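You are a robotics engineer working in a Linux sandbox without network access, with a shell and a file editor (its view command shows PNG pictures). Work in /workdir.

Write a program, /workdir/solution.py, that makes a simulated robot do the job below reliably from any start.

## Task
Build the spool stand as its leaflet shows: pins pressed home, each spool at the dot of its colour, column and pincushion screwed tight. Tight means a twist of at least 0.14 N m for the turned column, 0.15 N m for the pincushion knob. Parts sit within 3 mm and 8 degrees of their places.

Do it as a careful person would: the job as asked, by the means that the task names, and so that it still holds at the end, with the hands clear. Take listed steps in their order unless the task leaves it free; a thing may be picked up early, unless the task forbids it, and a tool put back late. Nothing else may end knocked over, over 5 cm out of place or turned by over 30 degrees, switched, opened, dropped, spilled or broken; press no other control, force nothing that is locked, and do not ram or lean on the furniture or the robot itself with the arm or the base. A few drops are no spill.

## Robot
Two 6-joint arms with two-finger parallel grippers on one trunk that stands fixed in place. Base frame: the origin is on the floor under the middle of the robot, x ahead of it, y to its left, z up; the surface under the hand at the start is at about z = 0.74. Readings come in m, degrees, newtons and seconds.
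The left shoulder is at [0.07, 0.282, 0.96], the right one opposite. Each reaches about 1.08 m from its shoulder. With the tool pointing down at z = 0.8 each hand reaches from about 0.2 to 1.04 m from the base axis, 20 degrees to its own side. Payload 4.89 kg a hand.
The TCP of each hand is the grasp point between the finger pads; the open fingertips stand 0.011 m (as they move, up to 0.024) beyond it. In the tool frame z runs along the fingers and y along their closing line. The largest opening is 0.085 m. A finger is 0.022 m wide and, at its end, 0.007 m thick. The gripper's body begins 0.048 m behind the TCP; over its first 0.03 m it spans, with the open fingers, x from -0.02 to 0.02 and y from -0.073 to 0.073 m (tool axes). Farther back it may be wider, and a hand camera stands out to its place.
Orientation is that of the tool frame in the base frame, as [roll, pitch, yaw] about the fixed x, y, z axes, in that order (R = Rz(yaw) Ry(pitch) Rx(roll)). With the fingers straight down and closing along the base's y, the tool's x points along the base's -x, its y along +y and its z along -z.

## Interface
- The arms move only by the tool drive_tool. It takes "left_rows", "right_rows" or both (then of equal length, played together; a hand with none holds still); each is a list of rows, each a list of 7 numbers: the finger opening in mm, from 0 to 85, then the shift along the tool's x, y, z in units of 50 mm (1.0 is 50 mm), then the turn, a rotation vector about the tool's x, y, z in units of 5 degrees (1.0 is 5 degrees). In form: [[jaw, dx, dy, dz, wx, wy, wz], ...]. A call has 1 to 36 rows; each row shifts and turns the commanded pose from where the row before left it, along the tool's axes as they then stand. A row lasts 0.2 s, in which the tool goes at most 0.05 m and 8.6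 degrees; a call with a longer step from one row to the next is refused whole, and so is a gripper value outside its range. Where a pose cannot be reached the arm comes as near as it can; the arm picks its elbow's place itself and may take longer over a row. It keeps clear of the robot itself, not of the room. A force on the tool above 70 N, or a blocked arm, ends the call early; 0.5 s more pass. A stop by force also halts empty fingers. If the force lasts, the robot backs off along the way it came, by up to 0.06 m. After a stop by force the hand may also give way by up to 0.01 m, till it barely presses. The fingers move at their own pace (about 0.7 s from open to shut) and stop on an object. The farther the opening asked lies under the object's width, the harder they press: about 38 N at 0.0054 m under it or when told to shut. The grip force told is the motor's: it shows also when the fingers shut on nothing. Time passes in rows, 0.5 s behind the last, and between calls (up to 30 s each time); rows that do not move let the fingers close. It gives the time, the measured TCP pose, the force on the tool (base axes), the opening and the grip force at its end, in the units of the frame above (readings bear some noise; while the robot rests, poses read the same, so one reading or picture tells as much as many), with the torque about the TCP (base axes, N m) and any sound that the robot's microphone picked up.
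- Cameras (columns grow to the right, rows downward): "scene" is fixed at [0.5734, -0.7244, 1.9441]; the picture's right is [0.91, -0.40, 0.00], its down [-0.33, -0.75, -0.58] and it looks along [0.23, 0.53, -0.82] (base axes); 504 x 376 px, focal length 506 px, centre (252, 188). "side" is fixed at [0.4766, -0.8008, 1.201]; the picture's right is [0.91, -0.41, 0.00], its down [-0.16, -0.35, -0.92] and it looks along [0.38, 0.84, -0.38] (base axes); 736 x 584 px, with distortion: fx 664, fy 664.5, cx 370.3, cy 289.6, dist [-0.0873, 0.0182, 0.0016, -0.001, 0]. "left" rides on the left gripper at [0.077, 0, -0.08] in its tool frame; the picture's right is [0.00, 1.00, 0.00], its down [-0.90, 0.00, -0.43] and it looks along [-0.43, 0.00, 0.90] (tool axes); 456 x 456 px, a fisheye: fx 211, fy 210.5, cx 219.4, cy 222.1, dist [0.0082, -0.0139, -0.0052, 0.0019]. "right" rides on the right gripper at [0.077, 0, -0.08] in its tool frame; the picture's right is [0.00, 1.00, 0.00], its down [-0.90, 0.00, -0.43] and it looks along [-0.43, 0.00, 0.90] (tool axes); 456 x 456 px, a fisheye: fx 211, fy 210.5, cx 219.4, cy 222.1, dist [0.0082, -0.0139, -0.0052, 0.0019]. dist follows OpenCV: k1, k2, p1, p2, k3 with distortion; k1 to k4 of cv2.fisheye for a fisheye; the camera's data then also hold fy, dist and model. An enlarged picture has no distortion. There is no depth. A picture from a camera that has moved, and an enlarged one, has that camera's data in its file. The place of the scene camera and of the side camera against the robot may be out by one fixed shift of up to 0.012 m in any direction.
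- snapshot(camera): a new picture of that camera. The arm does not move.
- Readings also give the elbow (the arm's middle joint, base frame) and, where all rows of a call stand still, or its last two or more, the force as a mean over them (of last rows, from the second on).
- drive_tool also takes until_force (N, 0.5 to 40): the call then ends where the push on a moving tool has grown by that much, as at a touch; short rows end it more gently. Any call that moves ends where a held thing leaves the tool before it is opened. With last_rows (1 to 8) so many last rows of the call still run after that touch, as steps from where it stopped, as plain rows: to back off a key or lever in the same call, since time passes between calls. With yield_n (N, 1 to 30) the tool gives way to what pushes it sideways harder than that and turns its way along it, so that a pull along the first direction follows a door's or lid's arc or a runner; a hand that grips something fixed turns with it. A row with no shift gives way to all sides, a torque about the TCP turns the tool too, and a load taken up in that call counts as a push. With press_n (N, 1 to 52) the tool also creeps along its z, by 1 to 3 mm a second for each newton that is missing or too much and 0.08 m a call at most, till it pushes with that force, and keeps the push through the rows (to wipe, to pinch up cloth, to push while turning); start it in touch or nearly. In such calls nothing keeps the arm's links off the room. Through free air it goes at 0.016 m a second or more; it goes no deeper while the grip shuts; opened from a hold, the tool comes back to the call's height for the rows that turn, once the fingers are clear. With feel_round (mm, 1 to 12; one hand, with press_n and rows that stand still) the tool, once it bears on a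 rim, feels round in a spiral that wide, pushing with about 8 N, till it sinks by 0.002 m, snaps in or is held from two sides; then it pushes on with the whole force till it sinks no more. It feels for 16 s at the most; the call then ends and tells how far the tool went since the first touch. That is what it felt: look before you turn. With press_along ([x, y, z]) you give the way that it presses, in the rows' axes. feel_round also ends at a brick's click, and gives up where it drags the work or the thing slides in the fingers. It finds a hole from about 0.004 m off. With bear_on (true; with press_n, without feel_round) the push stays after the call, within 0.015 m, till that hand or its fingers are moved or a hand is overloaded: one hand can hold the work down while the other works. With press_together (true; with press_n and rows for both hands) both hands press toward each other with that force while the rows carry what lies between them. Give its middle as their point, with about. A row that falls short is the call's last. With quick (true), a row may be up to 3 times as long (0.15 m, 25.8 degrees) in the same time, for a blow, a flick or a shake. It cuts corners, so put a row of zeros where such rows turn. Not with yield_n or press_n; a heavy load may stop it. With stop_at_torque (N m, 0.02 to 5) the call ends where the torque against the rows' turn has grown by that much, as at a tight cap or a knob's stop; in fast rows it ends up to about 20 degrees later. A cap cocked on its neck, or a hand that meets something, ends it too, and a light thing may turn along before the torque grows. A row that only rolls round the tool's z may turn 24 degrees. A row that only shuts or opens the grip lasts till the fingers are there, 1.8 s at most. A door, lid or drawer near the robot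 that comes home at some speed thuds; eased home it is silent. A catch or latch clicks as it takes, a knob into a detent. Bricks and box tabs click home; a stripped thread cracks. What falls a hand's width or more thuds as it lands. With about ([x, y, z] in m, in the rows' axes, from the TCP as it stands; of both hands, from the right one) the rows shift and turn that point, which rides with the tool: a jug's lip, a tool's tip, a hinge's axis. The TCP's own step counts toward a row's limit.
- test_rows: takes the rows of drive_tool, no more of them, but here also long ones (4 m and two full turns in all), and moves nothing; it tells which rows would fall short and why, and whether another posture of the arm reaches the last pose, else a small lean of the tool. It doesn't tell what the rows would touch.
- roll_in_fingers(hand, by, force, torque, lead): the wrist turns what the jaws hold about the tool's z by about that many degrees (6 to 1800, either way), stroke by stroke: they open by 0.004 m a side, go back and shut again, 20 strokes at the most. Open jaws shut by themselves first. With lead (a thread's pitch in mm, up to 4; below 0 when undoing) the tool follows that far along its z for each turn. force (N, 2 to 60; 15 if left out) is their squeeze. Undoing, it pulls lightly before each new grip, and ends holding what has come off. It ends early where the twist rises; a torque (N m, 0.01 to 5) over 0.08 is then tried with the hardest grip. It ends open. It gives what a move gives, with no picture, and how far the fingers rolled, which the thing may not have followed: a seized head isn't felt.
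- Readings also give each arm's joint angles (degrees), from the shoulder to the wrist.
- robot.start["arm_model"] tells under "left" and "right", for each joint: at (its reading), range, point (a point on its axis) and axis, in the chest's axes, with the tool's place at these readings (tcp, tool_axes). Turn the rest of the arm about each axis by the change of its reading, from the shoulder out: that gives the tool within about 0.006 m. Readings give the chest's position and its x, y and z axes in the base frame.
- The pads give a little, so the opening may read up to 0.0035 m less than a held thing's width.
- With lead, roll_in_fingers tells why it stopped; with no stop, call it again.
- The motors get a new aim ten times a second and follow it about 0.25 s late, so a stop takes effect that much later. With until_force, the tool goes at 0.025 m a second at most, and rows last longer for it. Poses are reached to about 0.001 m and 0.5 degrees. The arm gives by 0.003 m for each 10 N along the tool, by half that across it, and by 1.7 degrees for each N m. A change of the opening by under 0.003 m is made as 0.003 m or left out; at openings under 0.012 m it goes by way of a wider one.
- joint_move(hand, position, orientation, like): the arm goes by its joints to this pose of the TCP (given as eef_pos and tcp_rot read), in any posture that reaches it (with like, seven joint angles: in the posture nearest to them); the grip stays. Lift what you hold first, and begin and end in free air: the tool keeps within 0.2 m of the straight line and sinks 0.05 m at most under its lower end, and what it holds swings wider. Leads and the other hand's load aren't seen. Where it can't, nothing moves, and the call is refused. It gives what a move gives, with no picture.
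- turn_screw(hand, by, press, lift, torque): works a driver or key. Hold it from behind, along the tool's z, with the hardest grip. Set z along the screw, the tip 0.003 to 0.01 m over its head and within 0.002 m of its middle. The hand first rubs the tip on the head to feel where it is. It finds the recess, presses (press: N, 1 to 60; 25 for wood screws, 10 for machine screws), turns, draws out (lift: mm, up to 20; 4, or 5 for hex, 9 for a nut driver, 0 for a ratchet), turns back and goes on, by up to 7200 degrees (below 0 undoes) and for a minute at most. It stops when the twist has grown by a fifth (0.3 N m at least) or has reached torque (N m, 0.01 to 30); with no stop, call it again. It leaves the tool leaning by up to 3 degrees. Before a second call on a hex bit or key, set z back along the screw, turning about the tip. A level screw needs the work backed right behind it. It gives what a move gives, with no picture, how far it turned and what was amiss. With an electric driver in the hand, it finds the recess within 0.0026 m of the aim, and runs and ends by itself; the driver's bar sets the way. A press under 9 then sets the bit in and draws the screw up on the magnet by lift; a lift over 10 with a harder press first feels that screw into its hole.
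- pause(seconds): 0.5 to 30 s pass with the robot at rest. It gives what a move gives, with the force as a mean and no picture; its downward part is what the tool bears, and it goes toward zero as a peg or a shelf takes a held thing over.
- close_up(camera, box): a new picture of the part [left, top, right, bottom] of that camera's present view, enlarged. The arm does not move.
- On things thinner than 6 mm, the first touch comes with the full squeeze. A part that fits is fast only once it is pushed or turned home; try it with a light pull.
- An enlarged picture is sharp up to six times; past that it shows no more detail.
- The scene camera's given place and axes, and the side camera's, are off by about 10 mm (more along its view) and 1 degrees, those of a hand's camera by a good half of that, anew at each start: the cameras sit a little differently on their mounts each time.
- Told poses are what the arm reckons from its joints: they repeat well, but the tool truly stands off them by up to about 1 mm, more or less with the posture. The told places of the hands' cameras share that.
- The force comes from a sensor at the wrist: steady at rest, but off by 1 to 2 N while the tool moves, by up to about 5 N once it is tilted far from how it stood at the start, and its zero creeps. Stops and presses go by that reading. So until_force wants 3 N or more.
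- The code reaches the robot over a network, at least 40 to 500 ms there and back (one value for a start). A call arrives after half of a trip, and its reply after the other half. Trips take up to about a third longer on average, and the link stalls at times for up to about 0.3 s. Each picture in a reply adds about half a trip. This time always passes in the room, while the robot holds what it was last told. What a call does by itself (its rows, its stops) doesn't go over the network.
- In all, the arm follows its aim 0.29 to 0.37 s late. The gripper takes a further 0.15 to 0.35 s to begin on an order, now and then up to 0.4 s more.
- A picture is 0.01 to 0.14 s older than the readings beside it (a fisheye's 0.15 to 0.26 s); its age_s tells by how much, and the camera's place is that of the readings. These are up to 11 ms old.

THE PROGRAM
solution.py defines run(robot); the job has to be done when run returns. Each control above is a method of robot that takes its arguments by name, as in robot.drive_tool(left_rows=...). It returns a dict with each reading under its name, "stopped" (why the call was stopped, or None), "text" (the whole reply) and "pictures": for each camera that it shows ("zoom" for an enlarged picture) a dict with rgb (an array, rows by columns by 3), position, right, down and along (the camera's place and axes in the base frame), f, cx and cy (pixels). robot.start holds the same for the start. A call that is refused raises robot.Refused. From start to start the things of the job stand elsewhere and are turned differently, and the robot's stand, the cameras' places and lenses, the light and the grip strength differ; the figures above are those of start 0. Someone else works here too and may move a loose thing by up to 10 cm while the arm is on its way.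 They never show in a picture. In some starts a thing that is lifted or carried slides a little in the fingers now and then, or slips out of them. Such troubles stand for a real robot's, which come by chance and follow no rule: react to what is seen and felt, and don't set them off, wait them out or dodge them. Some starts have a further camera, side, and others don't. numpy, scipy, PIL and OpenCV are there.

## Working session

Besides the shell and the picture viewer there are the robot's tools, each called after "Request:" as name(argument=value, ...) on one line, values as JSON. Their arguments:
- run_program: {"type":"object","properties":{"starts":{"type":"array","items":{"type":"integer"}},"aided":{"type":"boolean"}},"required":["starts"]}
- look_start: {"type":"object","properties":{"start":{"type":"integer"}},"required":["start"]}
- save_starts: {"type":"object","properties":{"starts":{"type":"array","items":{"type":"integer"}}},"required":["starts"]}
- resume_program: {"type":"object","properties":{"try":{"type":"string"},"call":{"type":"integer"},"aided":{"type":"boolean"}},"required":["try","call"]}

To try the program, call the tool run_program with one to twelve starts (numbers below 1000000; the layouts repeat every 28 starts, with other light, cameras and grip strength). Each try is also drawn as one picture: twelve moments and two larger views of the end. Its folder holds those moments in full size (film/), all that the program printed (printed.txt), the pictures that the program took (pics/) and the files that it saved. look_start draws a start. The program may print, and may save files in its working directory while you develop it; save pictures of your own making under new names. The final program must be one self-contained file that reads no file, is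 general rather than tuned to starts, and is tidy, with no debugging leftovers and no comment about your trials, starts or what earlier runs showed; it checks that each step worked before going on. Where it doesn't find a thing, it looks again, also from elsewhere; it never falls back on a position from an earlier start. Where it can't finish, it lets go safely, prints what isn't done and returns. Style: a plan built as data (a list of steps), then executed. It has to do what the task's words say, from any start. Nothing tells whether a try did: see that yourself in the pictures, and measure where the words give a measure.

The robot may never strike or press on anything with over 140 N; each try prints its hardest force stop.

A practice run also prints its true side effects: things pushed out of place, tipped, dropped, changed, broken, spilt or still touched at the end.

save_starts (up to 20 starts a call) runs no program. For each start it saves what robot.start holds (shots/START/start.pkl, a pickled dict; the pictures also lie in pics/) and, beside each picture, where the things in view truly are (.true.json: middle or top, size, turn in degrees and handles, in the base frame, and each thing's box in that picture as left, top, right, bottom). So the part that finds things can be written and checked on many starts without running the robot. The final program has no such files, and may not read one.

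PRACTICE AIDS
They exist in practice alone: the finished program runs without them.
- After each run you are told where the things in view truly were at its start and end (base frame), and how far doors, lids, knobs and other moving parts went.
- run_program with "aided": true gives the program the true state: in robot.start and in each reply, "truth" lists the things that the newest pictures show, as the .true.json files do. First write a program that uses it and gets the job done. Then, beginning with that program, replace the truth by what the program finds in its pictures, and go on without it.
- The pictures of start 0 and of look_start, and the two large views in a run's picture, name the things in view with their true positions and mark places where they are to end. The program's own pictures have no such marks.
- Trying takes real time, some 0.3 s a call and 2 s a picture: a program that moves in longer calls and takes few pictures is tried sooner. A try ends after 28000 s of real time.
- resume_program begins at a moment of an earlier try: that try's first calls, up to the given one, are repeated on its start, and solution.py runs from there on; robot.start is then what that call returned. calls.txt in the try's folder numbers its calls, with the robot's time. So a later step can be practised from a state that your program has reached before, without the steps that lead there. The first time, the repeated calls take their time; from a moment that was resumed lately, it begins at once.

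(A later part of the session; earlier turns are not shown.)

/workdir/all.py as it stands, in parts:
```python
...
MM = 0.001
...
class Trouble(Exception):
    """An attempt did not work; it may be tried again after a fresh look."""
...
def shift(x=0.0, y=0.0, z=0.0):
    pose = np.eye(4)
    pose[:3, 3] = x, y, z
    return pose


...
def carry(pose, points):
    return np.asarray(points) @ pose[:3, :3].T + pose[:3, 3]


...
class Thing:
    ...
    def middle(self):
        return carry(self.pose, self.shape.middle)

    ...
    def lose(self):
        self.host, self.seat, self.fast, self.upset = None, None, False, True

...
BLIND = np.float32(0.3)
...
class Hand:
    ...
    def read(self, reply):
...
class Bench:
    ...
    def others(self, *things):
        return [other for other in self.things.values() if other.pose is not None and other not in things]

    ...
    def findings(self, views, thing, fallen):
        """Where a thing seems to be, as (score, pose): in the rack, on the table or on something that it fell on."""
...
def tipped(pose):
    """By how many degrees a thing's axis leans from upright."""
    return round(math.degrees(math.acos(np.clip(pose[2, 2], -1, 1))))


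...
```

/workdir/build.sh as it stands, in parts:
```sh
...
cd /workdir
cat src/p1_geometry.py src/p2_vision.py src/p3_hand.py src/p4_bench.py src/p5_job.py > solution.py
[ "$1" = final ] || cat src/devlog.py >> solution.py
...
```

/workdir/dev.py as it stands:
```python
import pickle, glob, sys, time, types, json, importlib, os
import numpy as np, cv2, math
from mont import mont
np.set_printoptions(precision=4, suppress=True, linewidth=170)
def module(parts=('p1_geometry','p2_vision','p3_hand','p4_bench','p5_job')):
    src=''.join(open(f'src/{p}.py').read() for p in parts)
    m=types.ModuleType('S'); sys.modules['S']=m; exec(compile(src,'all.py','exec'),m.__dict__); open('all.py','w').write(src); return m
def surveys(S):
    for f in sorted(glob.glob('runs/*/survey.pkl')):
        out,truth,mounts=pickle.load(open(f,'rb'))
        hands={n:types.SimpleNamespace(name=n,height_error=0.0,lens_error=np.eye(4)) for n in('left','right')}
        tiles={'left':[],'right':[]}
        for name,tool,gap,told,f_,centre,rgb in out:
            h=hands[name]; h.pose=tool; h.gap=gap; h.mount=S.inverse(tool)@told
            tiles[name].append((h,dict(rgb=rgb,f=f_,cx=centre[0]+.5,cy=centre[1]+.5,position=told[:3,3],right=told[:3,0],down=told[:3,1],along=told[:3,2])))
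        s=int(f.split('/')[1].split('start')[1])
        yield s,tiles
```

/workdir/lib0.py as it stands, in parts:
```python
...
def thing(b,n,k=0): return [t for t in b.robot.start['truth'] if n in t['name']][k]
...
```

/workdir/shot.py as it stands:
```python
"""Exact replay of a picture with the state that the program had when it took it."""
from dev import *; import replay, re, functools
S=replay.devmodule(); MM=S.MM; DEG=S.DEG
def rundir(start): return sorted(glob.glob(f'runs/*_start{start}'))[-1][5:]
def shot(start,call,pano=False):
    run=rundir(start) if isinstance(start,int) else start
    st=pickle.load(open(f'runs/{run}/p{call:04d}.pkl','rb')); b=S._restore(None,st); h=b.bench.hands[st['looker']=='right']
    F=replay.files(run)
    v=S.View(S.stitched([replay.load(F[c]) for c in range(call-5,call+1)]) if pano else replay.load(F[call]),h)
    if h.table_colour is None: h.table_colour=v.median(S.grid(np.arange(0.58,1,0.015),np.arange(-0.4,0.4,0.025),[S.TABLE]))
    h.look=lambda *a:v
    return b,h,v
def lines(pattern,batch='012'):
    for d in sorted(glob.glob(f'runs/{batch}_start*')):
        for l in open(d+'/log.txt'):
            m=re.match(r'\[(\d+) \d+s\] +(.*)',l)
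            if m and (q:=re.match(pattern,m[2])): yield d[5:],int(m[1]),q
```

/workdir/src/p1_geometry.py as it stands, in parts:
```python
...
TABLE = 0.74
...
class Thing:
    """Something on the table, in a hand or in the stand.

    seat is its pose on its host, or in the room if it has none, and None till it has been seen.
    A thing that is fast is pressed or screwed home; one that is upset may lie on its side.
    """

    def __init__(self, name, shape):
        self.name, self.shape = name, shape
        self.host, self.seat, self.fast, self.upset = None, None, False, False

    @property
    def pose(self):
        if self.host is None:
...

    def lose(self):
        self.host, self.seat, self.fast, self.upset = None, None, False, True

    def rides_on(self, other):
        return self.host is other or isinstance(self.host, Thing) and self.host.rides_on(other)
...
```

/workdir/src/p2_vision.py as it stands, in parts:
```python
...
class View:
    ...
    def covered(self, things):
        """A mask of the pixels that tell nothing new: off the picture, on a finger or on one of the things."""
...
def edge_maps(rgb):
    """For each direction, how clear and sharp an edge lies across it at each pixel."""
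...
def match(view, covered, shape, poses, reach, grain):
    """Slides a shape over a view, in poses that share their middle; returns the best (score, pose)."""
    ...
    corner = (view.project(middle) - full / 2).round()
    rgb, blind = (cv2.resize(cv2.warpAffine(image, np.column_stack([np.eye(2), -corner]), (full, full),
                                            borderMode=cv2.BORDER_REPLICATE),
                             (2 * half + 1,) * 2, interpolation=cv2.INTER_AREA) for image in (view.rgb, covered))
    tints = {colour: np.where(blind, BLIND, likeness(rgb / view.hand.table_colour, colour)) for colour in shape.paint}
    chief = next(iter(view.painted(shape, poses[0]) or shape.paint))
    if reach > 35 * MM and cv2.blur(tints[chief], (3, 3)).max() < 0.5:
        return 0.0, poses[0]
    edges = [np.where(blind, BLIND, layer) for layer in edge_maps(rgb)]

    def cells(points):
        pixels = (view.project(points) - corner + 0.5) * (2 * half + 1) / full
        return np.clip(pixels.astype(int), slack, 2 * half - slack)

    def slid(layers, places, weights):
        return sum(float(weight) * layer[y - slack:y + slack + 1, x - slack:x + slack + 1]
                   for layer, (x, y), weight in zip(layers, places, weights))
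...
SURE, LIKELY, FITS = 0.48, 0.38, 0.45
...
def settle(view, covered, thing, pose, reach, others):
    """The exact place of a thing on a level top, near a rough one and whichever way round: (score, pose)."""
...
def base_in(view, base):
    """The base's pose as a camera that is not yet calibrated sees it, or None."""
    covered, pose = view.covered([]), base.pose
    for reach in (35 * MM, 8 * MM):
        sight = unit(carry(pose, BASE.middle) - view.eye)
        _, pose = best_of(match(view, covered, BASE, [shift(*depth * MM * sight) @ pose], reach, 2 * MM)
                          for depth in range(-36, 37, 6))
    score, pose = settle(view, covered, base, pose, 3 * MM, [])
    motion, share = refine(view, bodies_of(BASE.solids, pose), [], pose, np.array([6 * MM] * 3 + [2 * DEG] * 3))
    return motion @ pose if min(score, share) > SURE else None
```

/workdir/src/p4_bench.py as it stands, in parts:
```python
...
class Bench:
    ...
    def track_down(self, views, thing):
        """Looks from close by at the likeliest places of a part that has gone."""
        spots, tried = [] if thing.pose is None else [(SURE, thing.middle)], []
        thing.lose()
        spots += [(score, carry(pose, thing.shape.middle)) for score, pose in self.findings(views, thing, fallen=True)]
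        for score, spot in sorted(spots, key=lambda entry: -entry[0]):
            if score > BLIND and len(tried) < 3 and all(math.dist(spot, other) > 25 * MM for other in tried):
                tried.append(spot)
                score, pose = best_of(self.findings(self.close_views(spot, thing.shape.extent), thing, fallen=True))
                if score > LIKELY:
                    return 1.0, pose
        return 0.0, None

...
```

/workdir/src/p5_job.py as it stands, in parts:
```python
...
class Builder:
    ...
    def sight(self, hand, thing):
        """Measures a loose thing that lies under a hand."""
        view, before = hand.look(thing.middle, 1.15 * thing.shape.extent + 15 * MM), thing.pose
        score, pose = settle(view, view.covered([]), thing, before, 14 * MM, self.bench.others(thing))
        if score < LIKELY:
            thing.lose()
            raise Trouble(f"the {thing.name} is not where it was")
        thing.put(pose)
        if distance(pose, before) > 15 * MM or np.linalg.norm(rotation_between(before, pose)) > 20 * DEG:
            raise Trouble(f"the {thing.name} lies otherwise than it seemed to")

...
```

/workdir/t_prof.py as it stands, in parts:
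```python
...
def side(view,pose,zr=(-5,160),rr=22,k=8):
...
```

View /workdir/tmp/m.jpg

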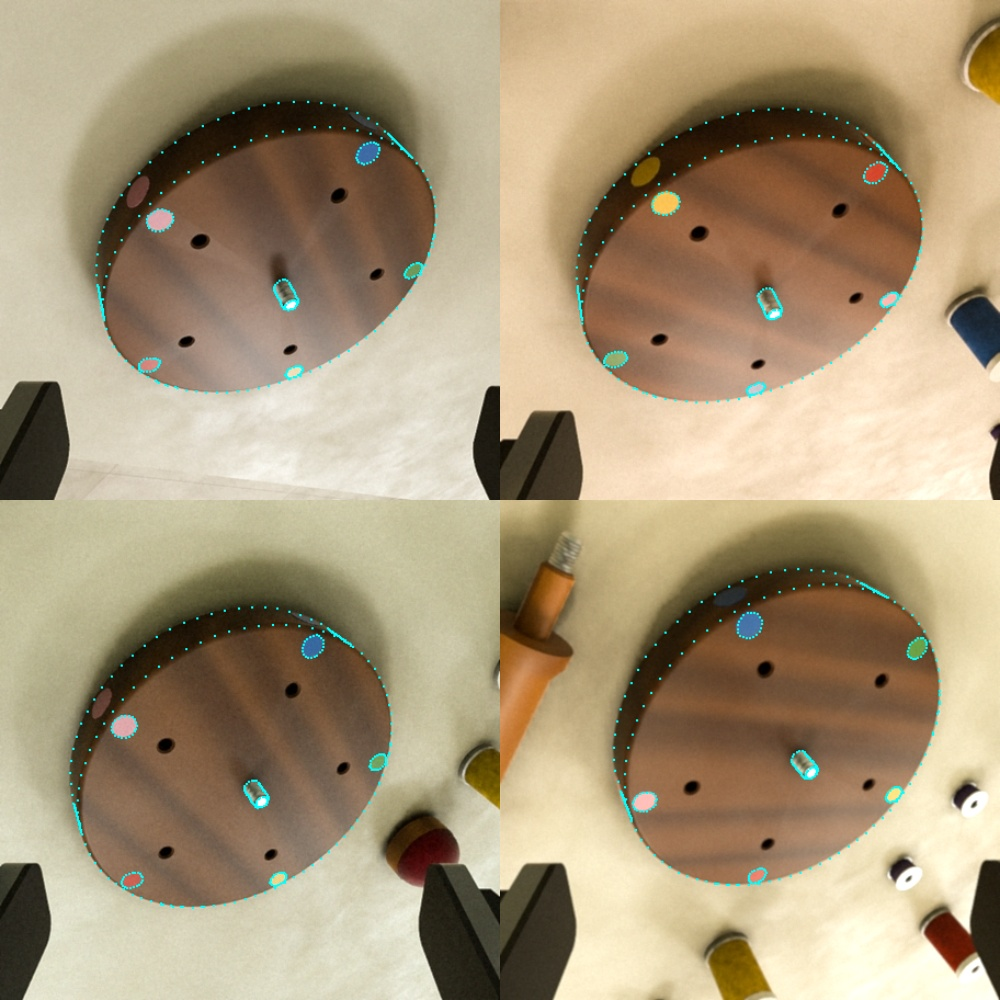

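```bash
cd /workdir; export OMP_NUM_THREADS=1; python - <<'EOF'
p='src/p2_vision.py'; s=open(p).read()
s=s.replace("return motion @ pose if min(score, share) > SURE else None","return motion @ pose if score > LIKELY and share > 0.7 else None")
open(p,'w').write(s)
EOF
cat > t_share.py <<'EOF'
from shot import *
import collections
got={}
old=S.refine
def rf(*a,**k):
    r=old(*a,**k); got['share']=r[1]; return r
S.refine=rf
seen=set(); out=collections.defaultdict(list)
for run,call,q in lines(r'settle (.*?) score (\S+) .* at \[(.*?)\] truth-est \[(.*?)\]',sys.argv[1]):
    if (run,call) in seen or call<58 or q[1] in('base','column'): continue
    seen.add((run,call)); truth=(np.array(q[3].split(),float)+np.array(q[4].split(),float))*MM
    b,h,v=shot(run,call); t=b.bench.things[q[1]]
    sc,p=S.settle(v,v.covered([]),t,t.pose,.014,b.bench.others(t)); err=(truth-S.carry(p,[0,0,t.shape.height/2]))/MM
    ok=np.abs(err).max()<3
    if not ok or sc<.48: print(run,call,t.name,round(sc,2),round(got['share'],2),err.round(1),flush=True)
    if ok:
        out[t.name.split()[-1] if 'spool' in t.name else t.name.split()[0]].append((sc,got['share']))
        for o in (b.bench.things[n] for n in ('thimble','bobbin 1','pin 1')):
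            if o.shape is not t.shape:
                o.upset=True
                for rest in o.rests:
                    s,pp=S.match(v,v.covered([]),o.shape,[S.shift(*t.middle[:2],S.TABLE)@r for r in rest],.02,o.shape.grain*1.3)
                    s,pp=S.settle(v,v.covered([]),o,pp,.008,[])
                    out['FALSE '+o.name+' on '+t.name.split()[-1 if 'spool' in t.name else 0]].append((s,got['share']))
for k,x in sorted(out.items()): print(k,len(x),np.percentile(x,[0,50,100],axis=0).round(2).T.tolist())
EOF
python t_share.py 012 > tmp/c0.txt 2>&1 & python t_share.py 013 > tmp/c1.txt 2>&1; wait; cat tmp/c0.txt tmp/c1.txt
```

```text
012_start311 92 red spool 0.18 0.91 [ 191.9 -255.     0.2]
012_start311 295 red spool 0.14 0.88 [ 267.4 -191.2   -0.3]
FALSE bobbin 1 on deck 26 [[0.0, 0.0, 0.06], [0.21, 0.28, 0.44]]
FALSE bobbin 1 on knob 32 [[0.03, 0.05, 0.1], [0.11, 0.3, 0.53]]
FALSE bobbin 1 on spool 108 [[0.06, 0.09, 0.12], [0.07, 0.29, 0.45]]
FALSE bobbin 1 on thimble 12 [[0.07, 0.09, 0.29], [0.0, 0.41, 0.6]]
FALSE pin 1 on bobbin 44 [[0.0, 0.0, 0.3], [0.0, 0.0, 0.67]]
FALSE pin 1 on deck 13 [[0.16, 0.27, 0.35], [0.33, 0.4, 0.51]]
FALSE pin 1 on knob 16 [[0.15, 0.19, 0.23], [0.33, 0.4, 0.53]]
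FALSE pin 1 on spool 54 [[0.1, 0.17, 0.23], [0.16, 0.31, 0.47]]
FALSE pin 1 on thimble 6 [[0.0, 0.18, 0.3], [0.0, 0.32, 0.44]]
FALSE thimble on bobbin 132 [[0.0, 0.37, 0.56], [0.07, 0.55, 0.81]]
FALSE thimble on deck 39 [[0.0, 0.0, 0.18], [0.18, 0.31, 0.56]]
FALSE thimble on knob 48 [[0.12, 0.2, 0.38], [0.06, 0.26, 0.57]]
FALSE thimble on spool 162 [[0.14, 0.25, 0.42], [0.07, 0.35, 0.57]]
bobbin 44 [[0.5, 0.62, 0.69], [0.87, 0.93, 0.98]]
deck 13 [[0.52, 0.67, 0.75], [0.8, 0.83, 0.9]]
knob 16 [[0.55, 0.68, 0.71], [0.85, 0.91, 0.96]]
spool 54 [[0.66, 0.76, 0.81], [0.83, 0.9, 0.95]]
thimble 6 [[0.53, 0.63, 0.68], [0.91, 0.94, 0.96]]
013_start400 602 thimble 0.06 0.0 [109.  265.2  -2.1]
013_start400 622 thimble 0.34 0.49 [-1.6  4.1 -1. ]
013_start400 641 thimble 0.22 0.11 [380.6 709.2  -1.1]
013_start404 486 deck 0.48 0.19 [ -1.3  -0.5 -22.9]
013_start404 526 deck 0.37 0.22 [-1.7 -0.5  1.3]
013_start404 562 deck 0.4 0.24 [-24.2  -1.7   1.3]
013_start404 601 deck 0.37 0.24 [-1.9 -0.6  1.3]
013_start404 636 deck 0.48 0.29 [ -1.7  -0.3 -23.6]
013_start404 676 deck 0.47 0.28 [ -1.4  -0.3 -23.5]
013_start406 537 thimble 0.36 0.58 [ 0.3  0.6 -0.3]
013_start407 540 bobbin 1 0.46 0.93 [-0.   0.1  0.4]
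013_start407 558 bobbin 2 0.41 0.92 [-0.4  0.2  0.4]
FALSE bobbin 1 on deck 28 [[0.0, 0.0, 0.05], [0.11, 0.3, 0.46]]
FALSE bobbin 1 on knob 24 [[0.02, 0.05, 0.1], [0.14, 0.3, 0.5]]
FALSE bobbin 1 on pin 6 [[0.04, 0.3, 0.33], [0.12, 0.45, 0.74]]
FALSE bobbin 1 on spool 132 [[0.05, 0.1, 0.34], [0.05, 0.28, 0.71]]
FALSE bobbin 1 on thimble 22 [[0.07, 0.09, 0.21], [0.0, 0.4, 0.5]]
FALSE pin 1 on bobbin 19 [[0.0, 0.0, 0.27], [0.0, 0.0, 0.49]]
FALSE pin 1 on deck 14 [[0.19, 0.28, 0.37], [0.19, 0.36, 0.44]]
FALSE pin 1 on knob 12 [[0.15, 0.19, 0.22], [0.27, 0.4, 0.45]]
FALSE pin 1 on spool 66 [[0.09, 0.17, 0.33], [0.05, 0.29, 0.48]]
FALSE pin 1 on thimble 11 [[0.17, 0.22, 0.29], [0.0, 0.16, 0.52]]
FALSE thimble on bobbin 57 [[0.0, 0.37, 0.56], [0.0, 0.4, 0.65]]
FALSE thimble on deck 42 [[0.0, 0.0, 0.14], [0.14, 0.33, 0.5]]
FALSE thimble on knob 36 [[0.07, 0.2, 0.39], [0.08, 0.27, 0.53]]
FALSE thimble on pin 9 [[0.13, 0.33, 0.44], [0.09, 0.32, 0.69]]
FALSE thimble on spool 198 [[0.12, 0.25, 0.46], [0.08, 0.3, 0.75]]
bobbin 19 [[0.41, 0.55, 0.68], [0.83, 0.92, 0.95]]
deck 14 [[0.37, 0.67, 0.72], [0.22, 0.85, 0.88]]
knob 12 [[0.59, 0.66, 0.73], [0.85, 0.9, 0.94]]
pin 3 [[0.52, 0.52, 0.62], [0.46, 0.66, 0.85]]
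spool 66 [[0.53, 0.73, 0.81], [0.59, 0.91, 0.95]]
thimble 11 [[0.36, 0.57, 0.7], [0.58, 0.92, 0.96]]
```

```bash
cd /workdir; python - <<'EOF'
p='src/p5_job.py'; s=open(p).read()
s=s.replace("""        if score < LIKELY:
            thing.lose()
            raise Trouble(f"the {thing.name} is not where it was")""","""        if score < (LIKELY if thing.upset else BLIND):
            thing.lose()
            raise Trouble(f"the {thing.name} is not where it was")""")
open(p,'w').write(s)
EOF
grep -h -E "INJECTED|slipped|not where|recognise .* tipped [1-9]|recognise [a-z 0-9]* 0\.[0-9]" /dev/null; for r in runs/01[23]_*; do echo "== $r"; awk '/calibrated right/{f=1} f' $r/log.txt | awk '/PREPARE/{g=1} g' | grep -E "TROUBLE|recognise [a-z 0-9]* 0\.[0-9]" | cut -c1-130 | head -12; done 2>/dev/null | head -150
```

```text
== runs/012_start300
== runs/012_start301
[549 1419s]   recognise bobbin 2 0.58 [ 823.4 -137.2  745.7] tipped 0 truth-est [-3.4 -0.8  0.3]
[551 1431s] TROUBLE the bobbin 2 is not where it was
[568 1452s]   recognise bobbin 2 0.60 [ 823.  -138.3  745.8] tipped 0 truth-est [-3.   0.3  0.2]
[570 1464s] TROUBLE the bobbin 2 is not where it was
[587 1486s]   recognise bobbin 2 0.40 [ 823.1 -138.8  745.7] tipped 0 truth-est [-3.1  0.8  0.3]
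[605 1522s] TROUBLE the bobbin 2 is not where it was
[622 1542s]   recognise bobbin 2 0.38 [ 795.6 -110.9  774.9] tipped 90 truth-est [ 24.4 -27.1 -28.9]
[638 1567s]   recognise bobbin 2 0.64 [ 821.4 -137.7  745.7] tipped 0 truth-est [-1.4 -0.3  0.3]
[640 1576s] TROUBLE the bobbin 2 is not where it was
[657 1598s]   recognise bobbin 2 0.58 [ 823.2 -137.7  745.7] tipped 0 truth-est [-3.2 -0.3  0.3]
[659 1610s] TROUBLE the bobbin 2 is not where it was
[676 1631s]   recognise bobbin 2 0.44 [ 822.7 -138.   745.7] tipped 0 truth-est [-2.7 -0.   0.3]
== runs/012_start302
[323 806s]   recognise yellow spool 0.64 [ 805.  -147.7  764.7] tipped 0 truth-est [-1.  -0.3  0.3]
[524 1338s] TROUBLE the bobbin 1 is not where it was
[542 1358s]   recognise bobbin 1 0.69 [ 610.8 -151.   745.7] tipped 0 truth-est [-0.8  1.   0.3]
[544 1370s] TROUBLE the bobbin 1 is not where it was
[561 1389s]   recognise bobbin 1 0.50 [ 610.9 -150.3  745.7] tipped 0 truth-est [-0.9  0.3  0.3]
[563 1401s] TROUBLE the bobbin 1 is not where it was
[580 1419s]   recognise bobbin 1 0.69 [ 610.3 -151.2  745.7] tipped 0 truth-est [-0.3  1.2  0.3]
[582 1431s] TROUBLE the bobbin 1 is not where it was
[599 1450s]   recognise bobbin 1 0.76 [ 611.2 -150.8  745.7] tipped 0 truth-est [-1.2  0.8  0.3]
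[601 1462s] TROUBLE the bobbin 1 is not where it was
[618 1480s]   recognise bobbin 1 0.70 [ 610.4 -150.6  745.7] tipped 0 truth-est [-0.4  0.6  0.3]
[620 1492s] TROUBLE the bobbin 1 is not where it was
== runs/012_start303
[114 273s]   recognise yellow spool 0.49 [766.8  31.4 764.7] tipped 0 truth-est [-0.8 -0.4  0.3]
[154 396s] TROUBLE the column lies otherwise than it seemed to
[174 428s] TROUBLE the column lies otherwise than it seemed to
[574 1320s] TROUBLE the bobbin 1 is not where it was
[592 1338s]   recognise bobbin 1 0.60 [ 726.4 -150.6  745.8] tipped 0 truth-est [-1.4 -0.4  0.2]
[594 1350s] TROUBLE the bobbin 1 is not where it was
[611 1367s]   recognise bobbin 1 0.59 [ 725.7 -150.8  745.8] tipped 0 truth-est [-0.7 -0.2  0.2]
[613 1377s] TROUBLE the bobbin 1 is not where it was
[630 1393s]   recognise bobbin 1 0.54 [ 726.3 -150.2  745.7] tipped 0 truth-est [-1.3 -0.8  0.3]
[632 1403s] TROUBLE the bobbin 1 is not where it was
[649 1419s]   recognise bobbin 1 0.61 [ 725.3 -150.3  745.8] tipped 0 truth-est [-0.3 -0.7  0.2]
[651 1428s] TROUBLE the bobbin 1 is not where it was
== runs/012_start304
== runs/012_start305
[93 265s] TROUBLE the column lies otherwise than it seemed to
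[379 926s] TROUBLE the fingers touched something beside the deck
[396 943s]   recognise deck 0.63 [940.  298.9 753.1] tipped 0 truth-est [-2.  -0.9 -0.1] yaw 2.0 est -87.8
== runs/012_start306
[503 1303s]   recognise bobbin 2 0.61 [ 683.8 -419.7  745.8] tipped 0 truth-est [0.2 0.7 0.2]
[505 1316s] TROUBLE the bobbin 2 is not where it was
[522 1336s]   recognise bobbin 2 0.61 [ 683.3 -419.1  745.8] tipped 0 truth-est [0.7 0.1 0.2]
[524 1348s] TROUBLE the bobbin 2 is not where it was
[541 1369s]   recognise bobbin 2 0.61 [ 683.1 -419.6  745.7] tipped 0 truth-est [0.9 0.6 0.3]
[543 1382s] TROUBLE the bobbin 2 is not where it was
[560 1402s]   recognise bobbin 2 0.61 [ 683.4 -418.4  745.8] tipped 0 truth-est [ 0.6 -0.6  0.2]
[562 1415s] TROUBLE the bobbin 2 is not where it was
[579 1435s]   recognise bobbin 2 0.62 [ 684.  -418.9  745.8] tipped 0 truth-est [ 0.  -0.1  0.2]
[581 1447s] TROUBLE the bobbin 2 is not where it was
[598 1466s]   recognise bobbin 2 0.63 [ 684.  -419.7  745.7] tipped 0 truth-est [-0.   0.7  0.3]
[600 1479s] TROUBLE the bobbin 2 is not where it was
== runs/012_start307
[88 242s]   recognise column 0.63 [886.9 248.5 755.3] tipped 90 truth-est [-0.9  0.5  0.7] tilt 90
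== runs/012_start308
[498 1153s]   recognise bobbin 1 0.62 [ 860.6 -153.4  745.7] tipped 0 truth-est [-1.6  0.4  0.3]
== runs/012_start309
[87 232s] TROUBLE the column cannot be taken and set down
[103 254s] TROUBLE the column cannot be taken and set down
[119 277s] TROUBLE the column cannot be taken and set down
[135 297s] TROUBLE the column cannot be taken and set down
[151 315s] TROUBLE the column cannot be taken and set down
[167 334s] TROUBLE the column cannot be taken and set down
== runs/012_start310
== runs/012_start311
[327 840s]   recognise yellow spool 0.00 
[343 869s]   recognise yellow spool 0.00 
[359 897s]   recognise yellow spool 0.00 
[359 897s] TROUBLE the yellow spool is nowhere to be seen
[375 920s]   recognise yellow spool 0.00 
[391 950s]   recognise yellow spool 0.00 
[407 978s]   recognise yellow spool 0.00 
[407 978s] TROUBLE the yellow spool is nowhere to be seen
[423 1001s]   recognise yellow spool 0.00 
[439 1030s]   recognise yellow spool 0.00 
[455 1059s]   recognise yellow spool 0.00 
[455 1059s] TROUBLE the yellow spool is nowhere to be seen
== runs/013_start400
[102 243s]   recognise column 0.60 [ 774.8 -106.2  755.9] tipped 90 truth-est [-0.8 -0.8  0.1] tilt 90
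[102 243s]   recognise yellow spool 0.54 [ 854.6 -141.8  764.6] tipped 0 truth-est [ 1.4 -1.2  0.4]
[102 243s]   recognise thimble 0.35 [790.6 271.3 751.2] tipped 0 truth-est [  74.4 -249.3   -2.2] tilt 90
[118 279s]   recognise thimble 0.37 [852.5  79.4 751.2] tipped 0 truth-est [ 12.5 -57.4  -2.2] tilt 90
[134 304s]   recognise thimble 0.43 [ 760.6 -250.7  751.1] tipped 0 truth-est [104.4 272.7  -2.1] tilt 90
[260 601s] TROUBLE the pin 3 slipped out of the fingers
[278 621s]   recognise pin 3 0.66 [753.  -34.1 742.8] tipped 90 truth-est [-1.   0.1  0.2] tilt 90
[278 621s]   recognise bobbin 2 0.00 
[278 621s]   recognise thimble 0.37 [ 757.6 -239.6  751.1] tipped 0 truth-est [107.4 261.6  -2.1] tilt 90
[294 651s]   recognise bobbin 2 0.00 
[294 651s]   recognise thimble 0.38 [ 760.  -250.4  751.1] tipped 0 truth-est [105.  272.4  -2.1] tilt 90
[310 676s]   recognise thimble 0.37 [779.8 -37.4 751.2] tipped 0 truth-est [85.2 59.4 -2.2] tilt 90
== runs/013_start401
[418 1075s]   recognise pink spool 0.63 [744.9 -81.5 756. ] tipped 90 truth-est [-1.9 -0.5  0. ] tilt 90
[463 1204s] TROUBLE the knob slipped out of the fingers
[481 1222s]   recognise knob 0.00 
[497 1245s]   recognise knob 0.00 
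[513 1268s]   recognise knob 0.00 
[520 1288s] TROUBLE the fingers missed the knob
[537 1308s]   recognise knob 0.00 
[553 1331s]   recognise knob 0.00 
[569 1357s]   recognise knob 0.00 
[575 1376s] TROUBLE the fingers missed the knob
[592 1395s]   recognise knob 0.00 
[608 1417s]   recognise knob 0.00 
== runs/013_start402
[295 643s]   recognise red spool 0.49 [ 929.  -299.8  756. ] tipped 90 truth-est [ 2.  -2.2  0. ] tilt 90
[339 751s] TROUBLE the green spool slipped out of the fingers
[357 769s]   recognise green spool 0.68 [621.8  64.6 755.7] tipped 90 truth-est [-0.8  1.4  0.3] tilt 90
== runs/013_start403
[128 271s]   recognise base 0.75 [925.4 130.8 751.9] tipped 0 truth-est [ 0.6 -0.8 -0.4] yaw 66.0 est -24.0
[158 358s] TROUBLE the column slipped out of the fingers
[175 373s]   recognise column 0.71 [ 611.5 -182.4  815.5] tipped 0 truth-est [-1.5  0.4  0.5]
[418 898s] TROUBLE the pink spool slipped out of the fingers
[437 916s]   recognise pink spool 0.69 [ 647.3 -141.9  756.2] tipped 90 truth-est [-1.3 -0.1 -0.2] tilt 90
[607 1319s] TROUBLE the thimble slipped out of the fingers
[626 1338s]   recognise thimble 0.52 [803.1   2.2 896.8] tipped 90 truth-est [  64.9 -125.2 -145.8]
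[626 1338s] TROUBLE the thimble cannot be taken and set down
[642 1369s] TROUBLE the thimble cannot be taken and set down
[658 1383s] TROUBLE the thimble cannot be taken and set down
[674 1398s]   recognise thimble 0.45 [ 869.1 -122.9  751.2] tipped 0 truth-est [-1.1 -0.1 -0.2]
== runs/013_start404
[278 698s]   recognise pin 5 0.37 [ 733.3 -695.3  743.1] tipped 90 truth-est [-27.3 810.3  41.9]
[294 729s]   recognise pin 5 0.45 [695.3 241.  742.9] tipped 90 truth-est [-3.3  1.   0.1] tilt 90
[389 977s] TROUBLE the fingers missed the blue spool
[407 1000s]   recognise blue spool 0.66 [ 869.7 -115.6  764.5] tipped 0 truth-est [-1.7 -0.4  0.5]
[450 1133s] TROUBLE the deck slipped out of the fingers
[468 1155s]   recognise deck 0.41 [779.6  99.3 777.1] tipped 0 truth-est [  3.4   0.7 -23.1] yaw 97.0 est -160.5 tilt 175
[491 1215s] TROUBLE the fingers missed the deck
[508 1237s]   recognise deck 0.41 [810.8  96.1 752.8] tipped 0 truth-est [-27.8   3.9   1.2] yaw 97.0 est -174.6 tilt 175
[526 1283s] TROUBLE the deck is not where it was
[543 1307s]   recognise deck 0.43 [809.8  96.4 752.8] tipped 0 truth-est [-26.8   3.6   1.2] yaw 97.0 est 179.5 tilt 175
[567 1371s] TROUBLE the fingers missed the deck
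[583 1389s]   recognise deck 0.43 [808.5  98.1 752.8] tipped 0 truth-est [-25.5   1.9   1.2] yaw 97.0 est -165.7 tilt 175
== runs/013_start405
[127 288s]   recognise base 0.66 [948.6   0.4 752. ] tipped 0 truth-est [-1.6  3.6 -0.5] yaw -2.0 est -92.6
[127 288s]   recognise bobbin 2 0.00 
[143 317s]   recognise bobbin 2 0.00 
[159 339s]   recognise bobbin 2 0.00 
[355 769s] TROUBLE the red spool slipped out of the fingers
[373 787s]   recognise red spool 0.50 [ 859.8 -259.2  755.9] tipped 90 truth-est [2.2 2.2 0.1] tilt 90
[373 787s]   recognise bobbin 2 0.00 
[373 787s]   recognise thimble 0.41 [ 668.8 -151.5  751.2] tipped 0 truth-est [ 1.2  1.5 -0.2]
[389 817s]   recognise bobbin 2 0.00 
[405 840s]   recognise bobbin 2 0.41 [ 900.6 -184.4  745.7] tipped 0 truth-est [0.4 1.4 0.3]
[405 840s] TROUBLE the red spool cannot be taken and set down
```

```bash
cd /workdir; export OMP_NUM_THREADS=1; cat > t_find.py <<'EOF'
from shot import *
CASES=[('013_start400',102,'thimble',(865,22)),('013_start400',118,'thimble',(865,22)),('013_start400',134,'thimble',(865,22)),('013_start400',620,'thimble',(865,22)),('013_start400',639,'thimble',(865,22)),
('013_start400',278,'pin 3',(752,-34)),('013_start400',278,'bobbin 2',None),('013_start401',481,'knob',(895,-267)),('013_start401',497,'knob',(895,-267)),('013_start401',513,'knob',(895,-267)),('013_start401',418,'pink spool',(743,-82)),
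('013_start402',295,'red spool',(931,-302)),('013_start402',357,'green spool',(621,66)),('013_start403',175,'column',(610,-182)),('013_start403',437,'pink spool',(646,-142)),('013_start403',626,'thimble',(868,-123)),
('013_start404',278,'pin 5',(692,242)),('013_start404',294,'pin 5',(692,242)),('013_start405',373,'red spool',(862,-257)),('013_start405',373,'bobbin 2',(901,-183)),('013_start405',373,'thimble',(670,-150)),('013_start408',288,'pin 4',None),
('012_start311',327,'yellow spool',None)]
for run,call,name,truth in CASES[int(sys.argv[1])::2]:
    calls=[int(f.split('/v')[1][:4]) for f in sorted(glob.glob(f'runs/{run}/v*_pano.jpg'))]
    k=max(i for i,c in enumerate(calls) if c<=call)
    b0,h0,v0=shot(run,calls[k-1],True); b,h,v=shot(run,calls[k],True); bench=b.bench; t=bench.things[name]; t0=time.time()
    t.lose()
    f=sorted(bench.findings([v0,v],t,True),key=lambda e:-e[0]); shown=[]
    for s,p in f:
        m=S.carry(p,t.shape.middle)
        if s>S.BLIND and all(np.linalg.norm(m-o[1])>.025 for o in shown): shown.append((s,m,S.tipped(p)))
    print(run[-3:],calls[k],name,truth,f'{time.time()-t0:.0f}s',' | '.join(f"{s:.2f} {(m*1000).round().astype(int).tolist()} {tp}"+(' OK' if truth and np.hypot(*(m[:2]*1000-truth))<15 else '') for s,m,tp in shown[:4]),flush=True)
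EOF
timeout 570 python t_find.py 0 > tmp/c0.txt 2>&1 & timeout 570 python t_find.py 1 > tmp/c1.txt 2>&1; wait; cat tmp/c0.txt tmp/c1.txt
```

```text
400 102 thimble (865, 22) 19s 0.53 [419, -460, 750] 90 | 0.52 [864, 23, 750] 90 OK | 0.51 [1248, -594, 750] 90 | 0.50 [842, 11, 751] 180
400 134 thimble (865, 22) 13s 0.51 [863, 24, 750] 90 OK | 0.48 [1023, -266, 751] 180 | 0.44 [760, -248, 751] 180 | 0.44 [836, -166, 750] 90
400 639 thimble (865, 22) 21s 0.54 [865, 23, 750] 90 OK | 0.51 [1251, -606, 750] 90 | 0.51 [420, -484, 750] 90 | 0.51 [481, -682, 750] 90
400 278 bobbin 2 None 1s 
401 497 knob (895, -267) 4s 0.48 [894, -267, 759] 180 OK | 0.36 [1035, -256, 759] 180 | 0.34 [769, 25, 783] 180 | 0.32 [1025, -326, 764] 90
401 418 pink spool (743, -82) 4s 0.67 [745, -82, 756] 90 OK | 0.40 [683, 113, 789] 0 | 0.38 [713, 0, 756] 90 | 0.36 [650, 110, 765] 0
402 357 green spool (621, 66) 5s 0.68 [622, 65, 756] 90 OK | 0.38 [789, 178, 756] 90 | 0.37 [693, 15, 756] 90 | 0.37 [744, -6, 789] 0
403 437 pink spool (646, -142) 3s 0.70 [647, -142, 756] 90 OK | 0.37 [691, -14, 789] 0 | 0.36 [751, -73, 765] 0 | 0.36 [691, -33, 756] 90
404 278 pin 5 (692, 242) 2s 0.37 [733, -695, 743] 90 | 0.37 [1004, 417, 751] 90
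405 373 red spool (862, -257) 4s 0.63 [860, -259, 756] 90 OK | 0.38 [717, -17, 789] 0 | 0.37 [898, -121, 756] 90 | 0.36 [798, -146, 756] 90
405 373 thimble (670, -150) 16s 0.50 [669, -153, 751] 0 OK | 0.49 [588, -163, 751] 180 | 0.48 [1006, -202, 751] 180 | 0.46 [1257, -407, 750] 90
311 327 yellow spool None 2s 0.37 [699, -59, 789] 0 | 0.36 [648, -64, 789] 0 | 0.35 [437, 264, 765] 0 | 0.34 [427, -213, 765] 0
400 118 thimble (865, 22) 12s 0.47 [1044, -108, 751] 180 | 0.45 [904, -135, 750] 90 | 0.44 [741, 60, 750] 90 | 0.44 [808, 57, 751] 180
400 620 thimble (865, 22) 20s 0.53 [864, 23, 750] 90 OK | 0.52 [1008, -257, 751] 180 | 0.51 [1029, -129, 751] 180 | 0.50 [1032, -51, 751] 180
400 278 pin 3 (752, -34) 3s 0.66 [753, -34, 743] 90 OK | 0.40 [839, 100, 743] 90 | 0.38 [668, 97, 743] 90 | 0.37 [843, 72, 743] 90
401 481 knob (895, -267) 8s 0.51 [894, -264, 759] 180 OK | 0.39 [1031, -198, 764] 90 | 0.38 [1041, -135, 764] 90 | 0.38 [1021, -319, 764] 90
401 513 knob (895, -267) 4s 0.54 [889, -266, 759] 180 OK | 0.31 [720, 91, 907] 180
402 295 red spool (931, -302) 4s 0.65 [929, -300, 756] 90 OK | 0.37 [742, -4, 789] 0 | 0.31 [776, -333, 756] 90
403 175 column (610, -182) 10s 0.71 [612, -182, 815] 0 OK | 0.46 [713, 21, 780] 90 | 0.39 [757, 7, 756] 90 | 0.39 [622, -204, 756] 90
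403 626 thimble (868, -123) 19s 0.48 [1259, -375, 750] 90 | 0.46 [869, -124, 751] 0 OK | 0.45 [790, 264, 751] 180 | 0.42 [1014, -171, 750] 90
404 294 pin 5 (692, 242) 2s 0.45 [695, 241, 743] 90 OK | 0.40 [704, 142, 743] 90 | 0.34 [1019, 418, 751] 90 | 0.33 [664, 54, 767] 90
405 373 bobbin 2 (901, -183) 1s 
408 288 pin 4 None 2s 0.54 [820, 47, 743] 90 | 0.41 [810, 12, 743] 90 | 0.38 [780, 42, 743] 90 | 0.32 [783, 62, 767] 90
```

```bash
cd /workdir; export OMP_NUM_THREADS=1; python - <<'EOF'
p='src/p2_vision.py'; s=open(p).read()
s=s.replace("edges = [np.where(blind, BLIND, layer) for layer in edge_maps(rgb)]","edges = [np.where(blind, BLIND / 3, layer) for layer in edge_maps(rgb)]")
open(p,'w').write(s)
EOF
timeout 570 python t_find.py 0 > tmp/c0.txt 2>&1 & timeout 570 python t_find.py 1 > tmp/c1.txt 2>&1; wait; cat tmp/c0.txt tmp/c1.txt
```

```text
400 102 thimble (865, 22) 15s 0.52 [864, 23, 750] 90 OK | 0.50 [842, 11, 751] 180 | 0.50 [419, -461, 750] 90 | 0.49 [1261, -637, 750] 90
400 134 thimble (865, 22) 10s 0.51 [863, 24, 750] 90 OK | 0.44 [1018, -240, 750] 90 | 0.42 [733, -60, 750] 90 | 0.40 [1012, -278, 750] 90
400 639 thimble (865, 22) 14s 0.54 [865, 23, 750] 90 OK | 0.52 [1251, -615, 750] 90 | 0.50 [543, -683, 750] 90 | 0.50 [1024, -80, 750] 90
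400 278 bobbin 2 None 1s 
401 497 knob (895, -267) 3s 0.48 [894, -267, 759] 180 OK
401 418 pink spool (743, -82) 2s 0.67 [745, -82, 756] 90 OK
402 357 green spool (621, 66) 2s 0.68 [622, 65, 756] 90 OK
403 437 pink spool (646, -142) 2s 0.70 [647, -142, 756] 90 OK
404 278 pin 5 (692, 242) 2s 0.37 [733, -695, 743] 90 | 0.37 [1004, 417, 751] 90
405 373 red spool (862, -257) 3s 0.60 [860, -259, 756] 90 OK
405 373 thimble (670, -150) 14s 0.50 [669, -153, 751] 0 OK | 0.48 [1261, -454, 751] 180 | 0.43 [1258, -413, 750] 90 | 0.43 [1012, 130, 750] 90
311 327 yellow spool None 1s 
400 118 thimble (865, 22) 10s 0.44 [741, 60, 750] 90 | 0.41 [996, -346, 750] 90 | 0.40 [845, 8, 751] 180 | 0.40 [866, 23, 750] 90 OK
400 620 thimble (865, 22) 14s 0.53 [864, 23, 750] 90 OK | 0.52 [1261, -639, 750] 90 | 0.44 [1012, -146, 750] 90 | 0.44 [1263, 149, 750] 90
400 278 pin 3 (752, -34) 2s 0.66 [753, -34, 743] 90 OK
401 481 knob (895, -267) 6s 0.51 [894, -264, 759] 180 OK
401 513 knob (895, -267) 3s 0.54 [889, -266, 759] 180 OK
402 295 red spool (931, -302) 3s 0.65 [929, -300, 756] 90 OK
403 175 column (610, -182) 6s 0.71 [612, -182, 815] 0 OK | 0.46 [713, 21, 780] 90 | 0.37 [669, -162, 756] 90 | 0.35 [725, -44, 780] 90
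403 626 thimble (868, -123) 14s 0.46 [869, -124, 751] 0 OK | 0.42 [1263, -375, 751] 180 | 0.40 [450, -611, 750] 90 | 0.40 [1262, -415, 750] 90
404 294 pin 5 (692, 242) 2s 0.45 [695, 241, 743] 90 OK
405 373 bobbin 2 (901, -183) 1s 
408 288 pin 4 None 2s 0.54 [820, 47, 743] 90
```

```bash
cd /workdir; export OMP_NUM_THREADS=1; python - <<'EOF'
p='src/p1_geometry.py'; s=open(p).read()
s=s.replace("""    A thing that is fast is pressed or screwed home; one that is upset may lie on its side.
""","""    A thing that is fast is pressed or screwed home; one that is upset may lie on its side,
    most likely near where it was lost.
""")
s=s.replace("""        self.host, self.seat, self.fast, self.upset = None, None, False, False

""","""        self.host, self.seat, self.fast, self.upset = None, None, False, False
        self.lost_at = np.array([0.75, 0.0, TABLE])

""")
s=s.replace("""    def lose(self):
""","""    def lose(self):
        if self.pose is not None:
            self.lost_at = self.middle
""")
open(p,'w').write(s)
p='src/p4_bench.py'; s=open(p).read()
s=s.replace("for score, spot in sorted(spots, key=lambda entry: -entry[0]):","for score, spot in sorted(spots, key=lambda entry: 0.4 * math.dist(entry[1][:2], thing.lost_at[:2]) - entry[0]):")
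open(p,'w').write(s)
EOF
cat t_mock.py; cat t_dry.py
```

```text
"""Runs the whole dev build against a kinematic mock with blank pictures."""
import os, sys, types, time, pickle, math, numpy as np
import t_dry, truthlib
from scipy.spatial.transform import Rotation
os.makedirs('tmp/mock',exist_ok=True)
src=open('solution.py').read(); here=os.getcwd()
def make(s, fails=0):
    fb=t_dry.fake_bench(s); st=truthlib.start(s%28)
    os.chdir('tmp/mock'); S=types.ModuleType('M'); sys.modules['M']=S; exec(compile(src,here+'/solution.py','exec'),S.__dict__)
    class R:
        class Refused(Exception): pass
        start=st; t=0.0; longest=0; turned=0; fails=0
        def __init__(r):
            r.pose={n:S.frame(Rotation.from_euler('xyz',st[n+'_tcp_rot'],degrees=True).as_matrix(),st[n+'_eef_pos']) for n in('left','right')}
            r.gap={'left':.085,'right':.085}; r.fails=fails
        def reply(r,**k):
            d=dict(t=r.t,stopped=None)
            for n,side in(('left',1),('right',-1)):
                P=r.pose[n]; d[n+'_eef_pos']=list(P[:3,3]); d[n+'_tcp_rot']=list(Rotation.from_matrix(P[:3,:3]).as_euler('xyz',degrees=True))
                d[n+'_ft_force']=[0,0,0]; d[n+'_ft_torque']=[0,0,k.get('tz',0)]; d[n+'_finger_gap']=r.gap[n]; d[n+'_grip_force']=0
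                d[n+'_joint angles']=[0]*6+[side*S.posture(side,P)[5]/S.DEG]
            return dict(d,**k)
        def drive_tool(r,**k):
            n='left' if 'left_rows' in k else 'right'; rows=np.array(k[n+'_rows']); side=1 if n=='left' else -1
            assert 1<=len(rows)<=36; mv=S._state.get('move'); out={}
            for row in rows:
                assert np.linalg.norm(row[1:4])<=1.0001, row
                assert np.linalg.norm(row[4:])*5<=(24 if np.abs(row[1:6]).max()<1e-3 else 8.6), row
                r.pose[n]=r.pose[n]@S.shift(*row[1:4]*.05)@S.turn(*row[4:]*5*S.DEG); r.t+=.2
                if S.joints_for(side,r.pose[n],0) is None: print('   out of reach',n,r.pose[n][:3,3],S.posture(side,r.pose[n])/S.DEG)
            r.t+=1; r.gap[n]=rows[-1,0]/1000 or mv.grasp.width
            if k.get('until_force')==4:
                stop={'press':.005,'screw':.005}.get(mv.step.joint,0)
                if r.fails and mv.step.host: r.fails-=1; stop=mv.step.lead_in+.002
                r.pose[n]=S.raised(r.pose[n],.006+stop); out['stopped']='force'; r.turned=0
            if 'stop_at_torque' in k:
                r.turned+=1
                if r.turned>3: out['stopped']='torque'; r.tz=.08
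            if 7.5<k.get('press_n',0)<8.5: r.tz+=.04; out['tz']=r.tz
            if k.get('press_n',0)>15: out['heard']='snap'
            return r.reply(**out)
        def close_up(r,camera,box):
            assert box[2]>box[0] and box[3]>box[1], box
            return dict(pictures=dict(zoom=dict(rgb=np.full((456,456,3),128,np.uint8),f=600.,cx=228,cy=228)))
    S._wrap(S.Builder,'take',lambda b,m:S._state.update(move=m)); S._wrap(S.Builder,'enter',lambda b,m:S._state.update(move=m))
    fit=S.Bench.fit; S.Bench.fit=lambda *a,**k:(fit(*a,**k),True)[1]
    settle=S.settle; S.settle=lambda v,c,t,p,*a:(settle(v,c,t,p,*a),(1.0,p))[1]
    def recognise(b,views,thing,anew): return 1.0,(thing.pose if thing.pose is not None else fb.bench.things[thing.name].pose)
    def rec(b,views,thing,anew):
        sc,p=recognise(b,views,thing,anew); return (sc,p) if p is not None else (0.0,None)
    S.Bench.recognise=rec
    S.View.median=lambda *a:np.array([170.,160,135])
    def calibrate(b,h):
        for tool in b.calibration_poses(h): b.fly(h,tool)
    S.Bench.calibrate=calibrate
    r=R(); t=time.time(); S.run(r); print(s,'sim',round(r.t),'real',round(time.time()-t),flush=True); os.chdir(here)
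for a in sys.argv[1:]: make(int(a.split(':')[0]),int((a+':0').split(':')[1]))
from t_col import *
col=pickle.load(open('tmp/col.pkl','rb')); HEAD=[178,101,185,66,-112,-92,188,26,105,-136,6,168,-120,-150,-108,62]
def fake_bench(s):
    st=truthlib.start(s%28); robot=types.SimpleNamespace(start=st); b=S.Builder(robot); bench=b.bench; cnt={}
    for n,sh,P in true_things(s):
        if n in('pin','bobbin'): cnt[n]=cnt.get(n,0)+1; n=f'{n} {cnt[n]}'
        if n in S.SPOOLS: n+=' spool'
        if n=='column':
            if s%28 in col: P=col[s%28]
            else: c=S.carry(P,sh.middle); P=S.shift(c[0],c[1],.74)@S.turn(z=HEAD[s%28]*DEG)@sh.rests[1][0]
        if 'pin ' not in n: bench.things[n].put(P)
    if s%28 in leaf: bench.things['leaflet'].put(leaf[s%28])
    return b
try: leaf=pickle.load(open('tmp/leaf.pkl','rb'))
except: leaf={}
def dry(s):
    b=fake_bench(s); bench=b.bench; log=[]
    for h in bench.hands:
        def travel(goal,cloud,h=h):
            boxes=S.gripper_boxes(h.opening)
            if h.load:
                p=S.carry(h.load.seat,h.load.shape.cloud); boxes=np.concatenate([boxes,[[p.min(0),p.max(0)]]])
            S.route(h.side,h.aim,goal,boxes,cloud,bool(h.load)); h.aim=h.pose=goal
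        h.travel=travel
    def relocate(thing,steps):
        m=S.plan_move(bench,thing,steps)
        if m is None: raise S.Trouble('no move '+thing.name)
        h=m.hand; h.opening=m.grasp.opening; thing.put(m.pose)
        bench.fly(h,S.raised(m.pose@m.grasp.tool,S.HOVER)); h.aim=h.pose=m.pose@m.grasp.tool; thing.put(m.pose,h); h.load=thing
        t0=math.degrees(math.acos(min(1,-h.pose[2,2])))*np.sign(h.pose[2,0]+1e-9)
        h.aim=h.pose=S.raised(h.pose,.03)
        bench.fly(h,b.tool_for(m,m.step.lead_in+.035)); h.aim=h.pose=b.tool_for(m,0)
        t1=math.degrees(math.acos(min(1,-h.pose[2,2])))*np.sign(h.pose[2,0]+1e-9)
        thing.put(thing.pose,bench.things.get(m.step.host)); h.load=None; h.aim=h.pose=S.raised(h.pose,S.HOVER)
        log.append(f"{thing.name[:3]}{h.name[0].upper()}"+(f"{t0:.0f}/{t1:.0f}" if abs(t0)+abs(t1)>1 else '')+('' if m.step.host else f"->({thing.middle[0]:.2f},{thing.middle[1]:.2f}{'' if thing.pose[2,2]>.9 else ' lying'})"))
        return m
    b.relocate=relocate; b.check=lambda hand,step:None
    def take(m): m.hand.load=m.thing; m.hand.aim=m.hand.pose=m.pose@m.grasp.tool; m.thing.put(m.pose,m.hand); log.append(f'slide{m.hand.name[0].upper()}{math.degrees(math.acos(min(1,-m.hand.pose[2,2]))):.0f}({m.step.seat[0,3]:.2f},{m.step.seat[1,3]:.2f})')
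    def go(h):
        def f(goal,**k): h.aim=h.pose=goal
        return f
    b.take=take; b.sight=lambda *a:None
    for h in bench.hands: h.go=go(h); h.ease=lambda:None; h.set_opening=lambda o:None; h.force=np.zeros(3)
    t=time.time()
    try:
        for h in bench.hands:
            for tool in bench.calibration_poses(h): bench.fly(h,tool)
        for step in S.PLAN: b.perform(step)
    except S.Trouble as e: log.append('TROUBLE '+str(e))
    print(s,f'{time.time()-t:.0f}s',' '.join(log),flush=True)
if __name__=='__main__':
    for s in [int(a) for a in sys.argv[1:]] or range(28): dry(s)
```

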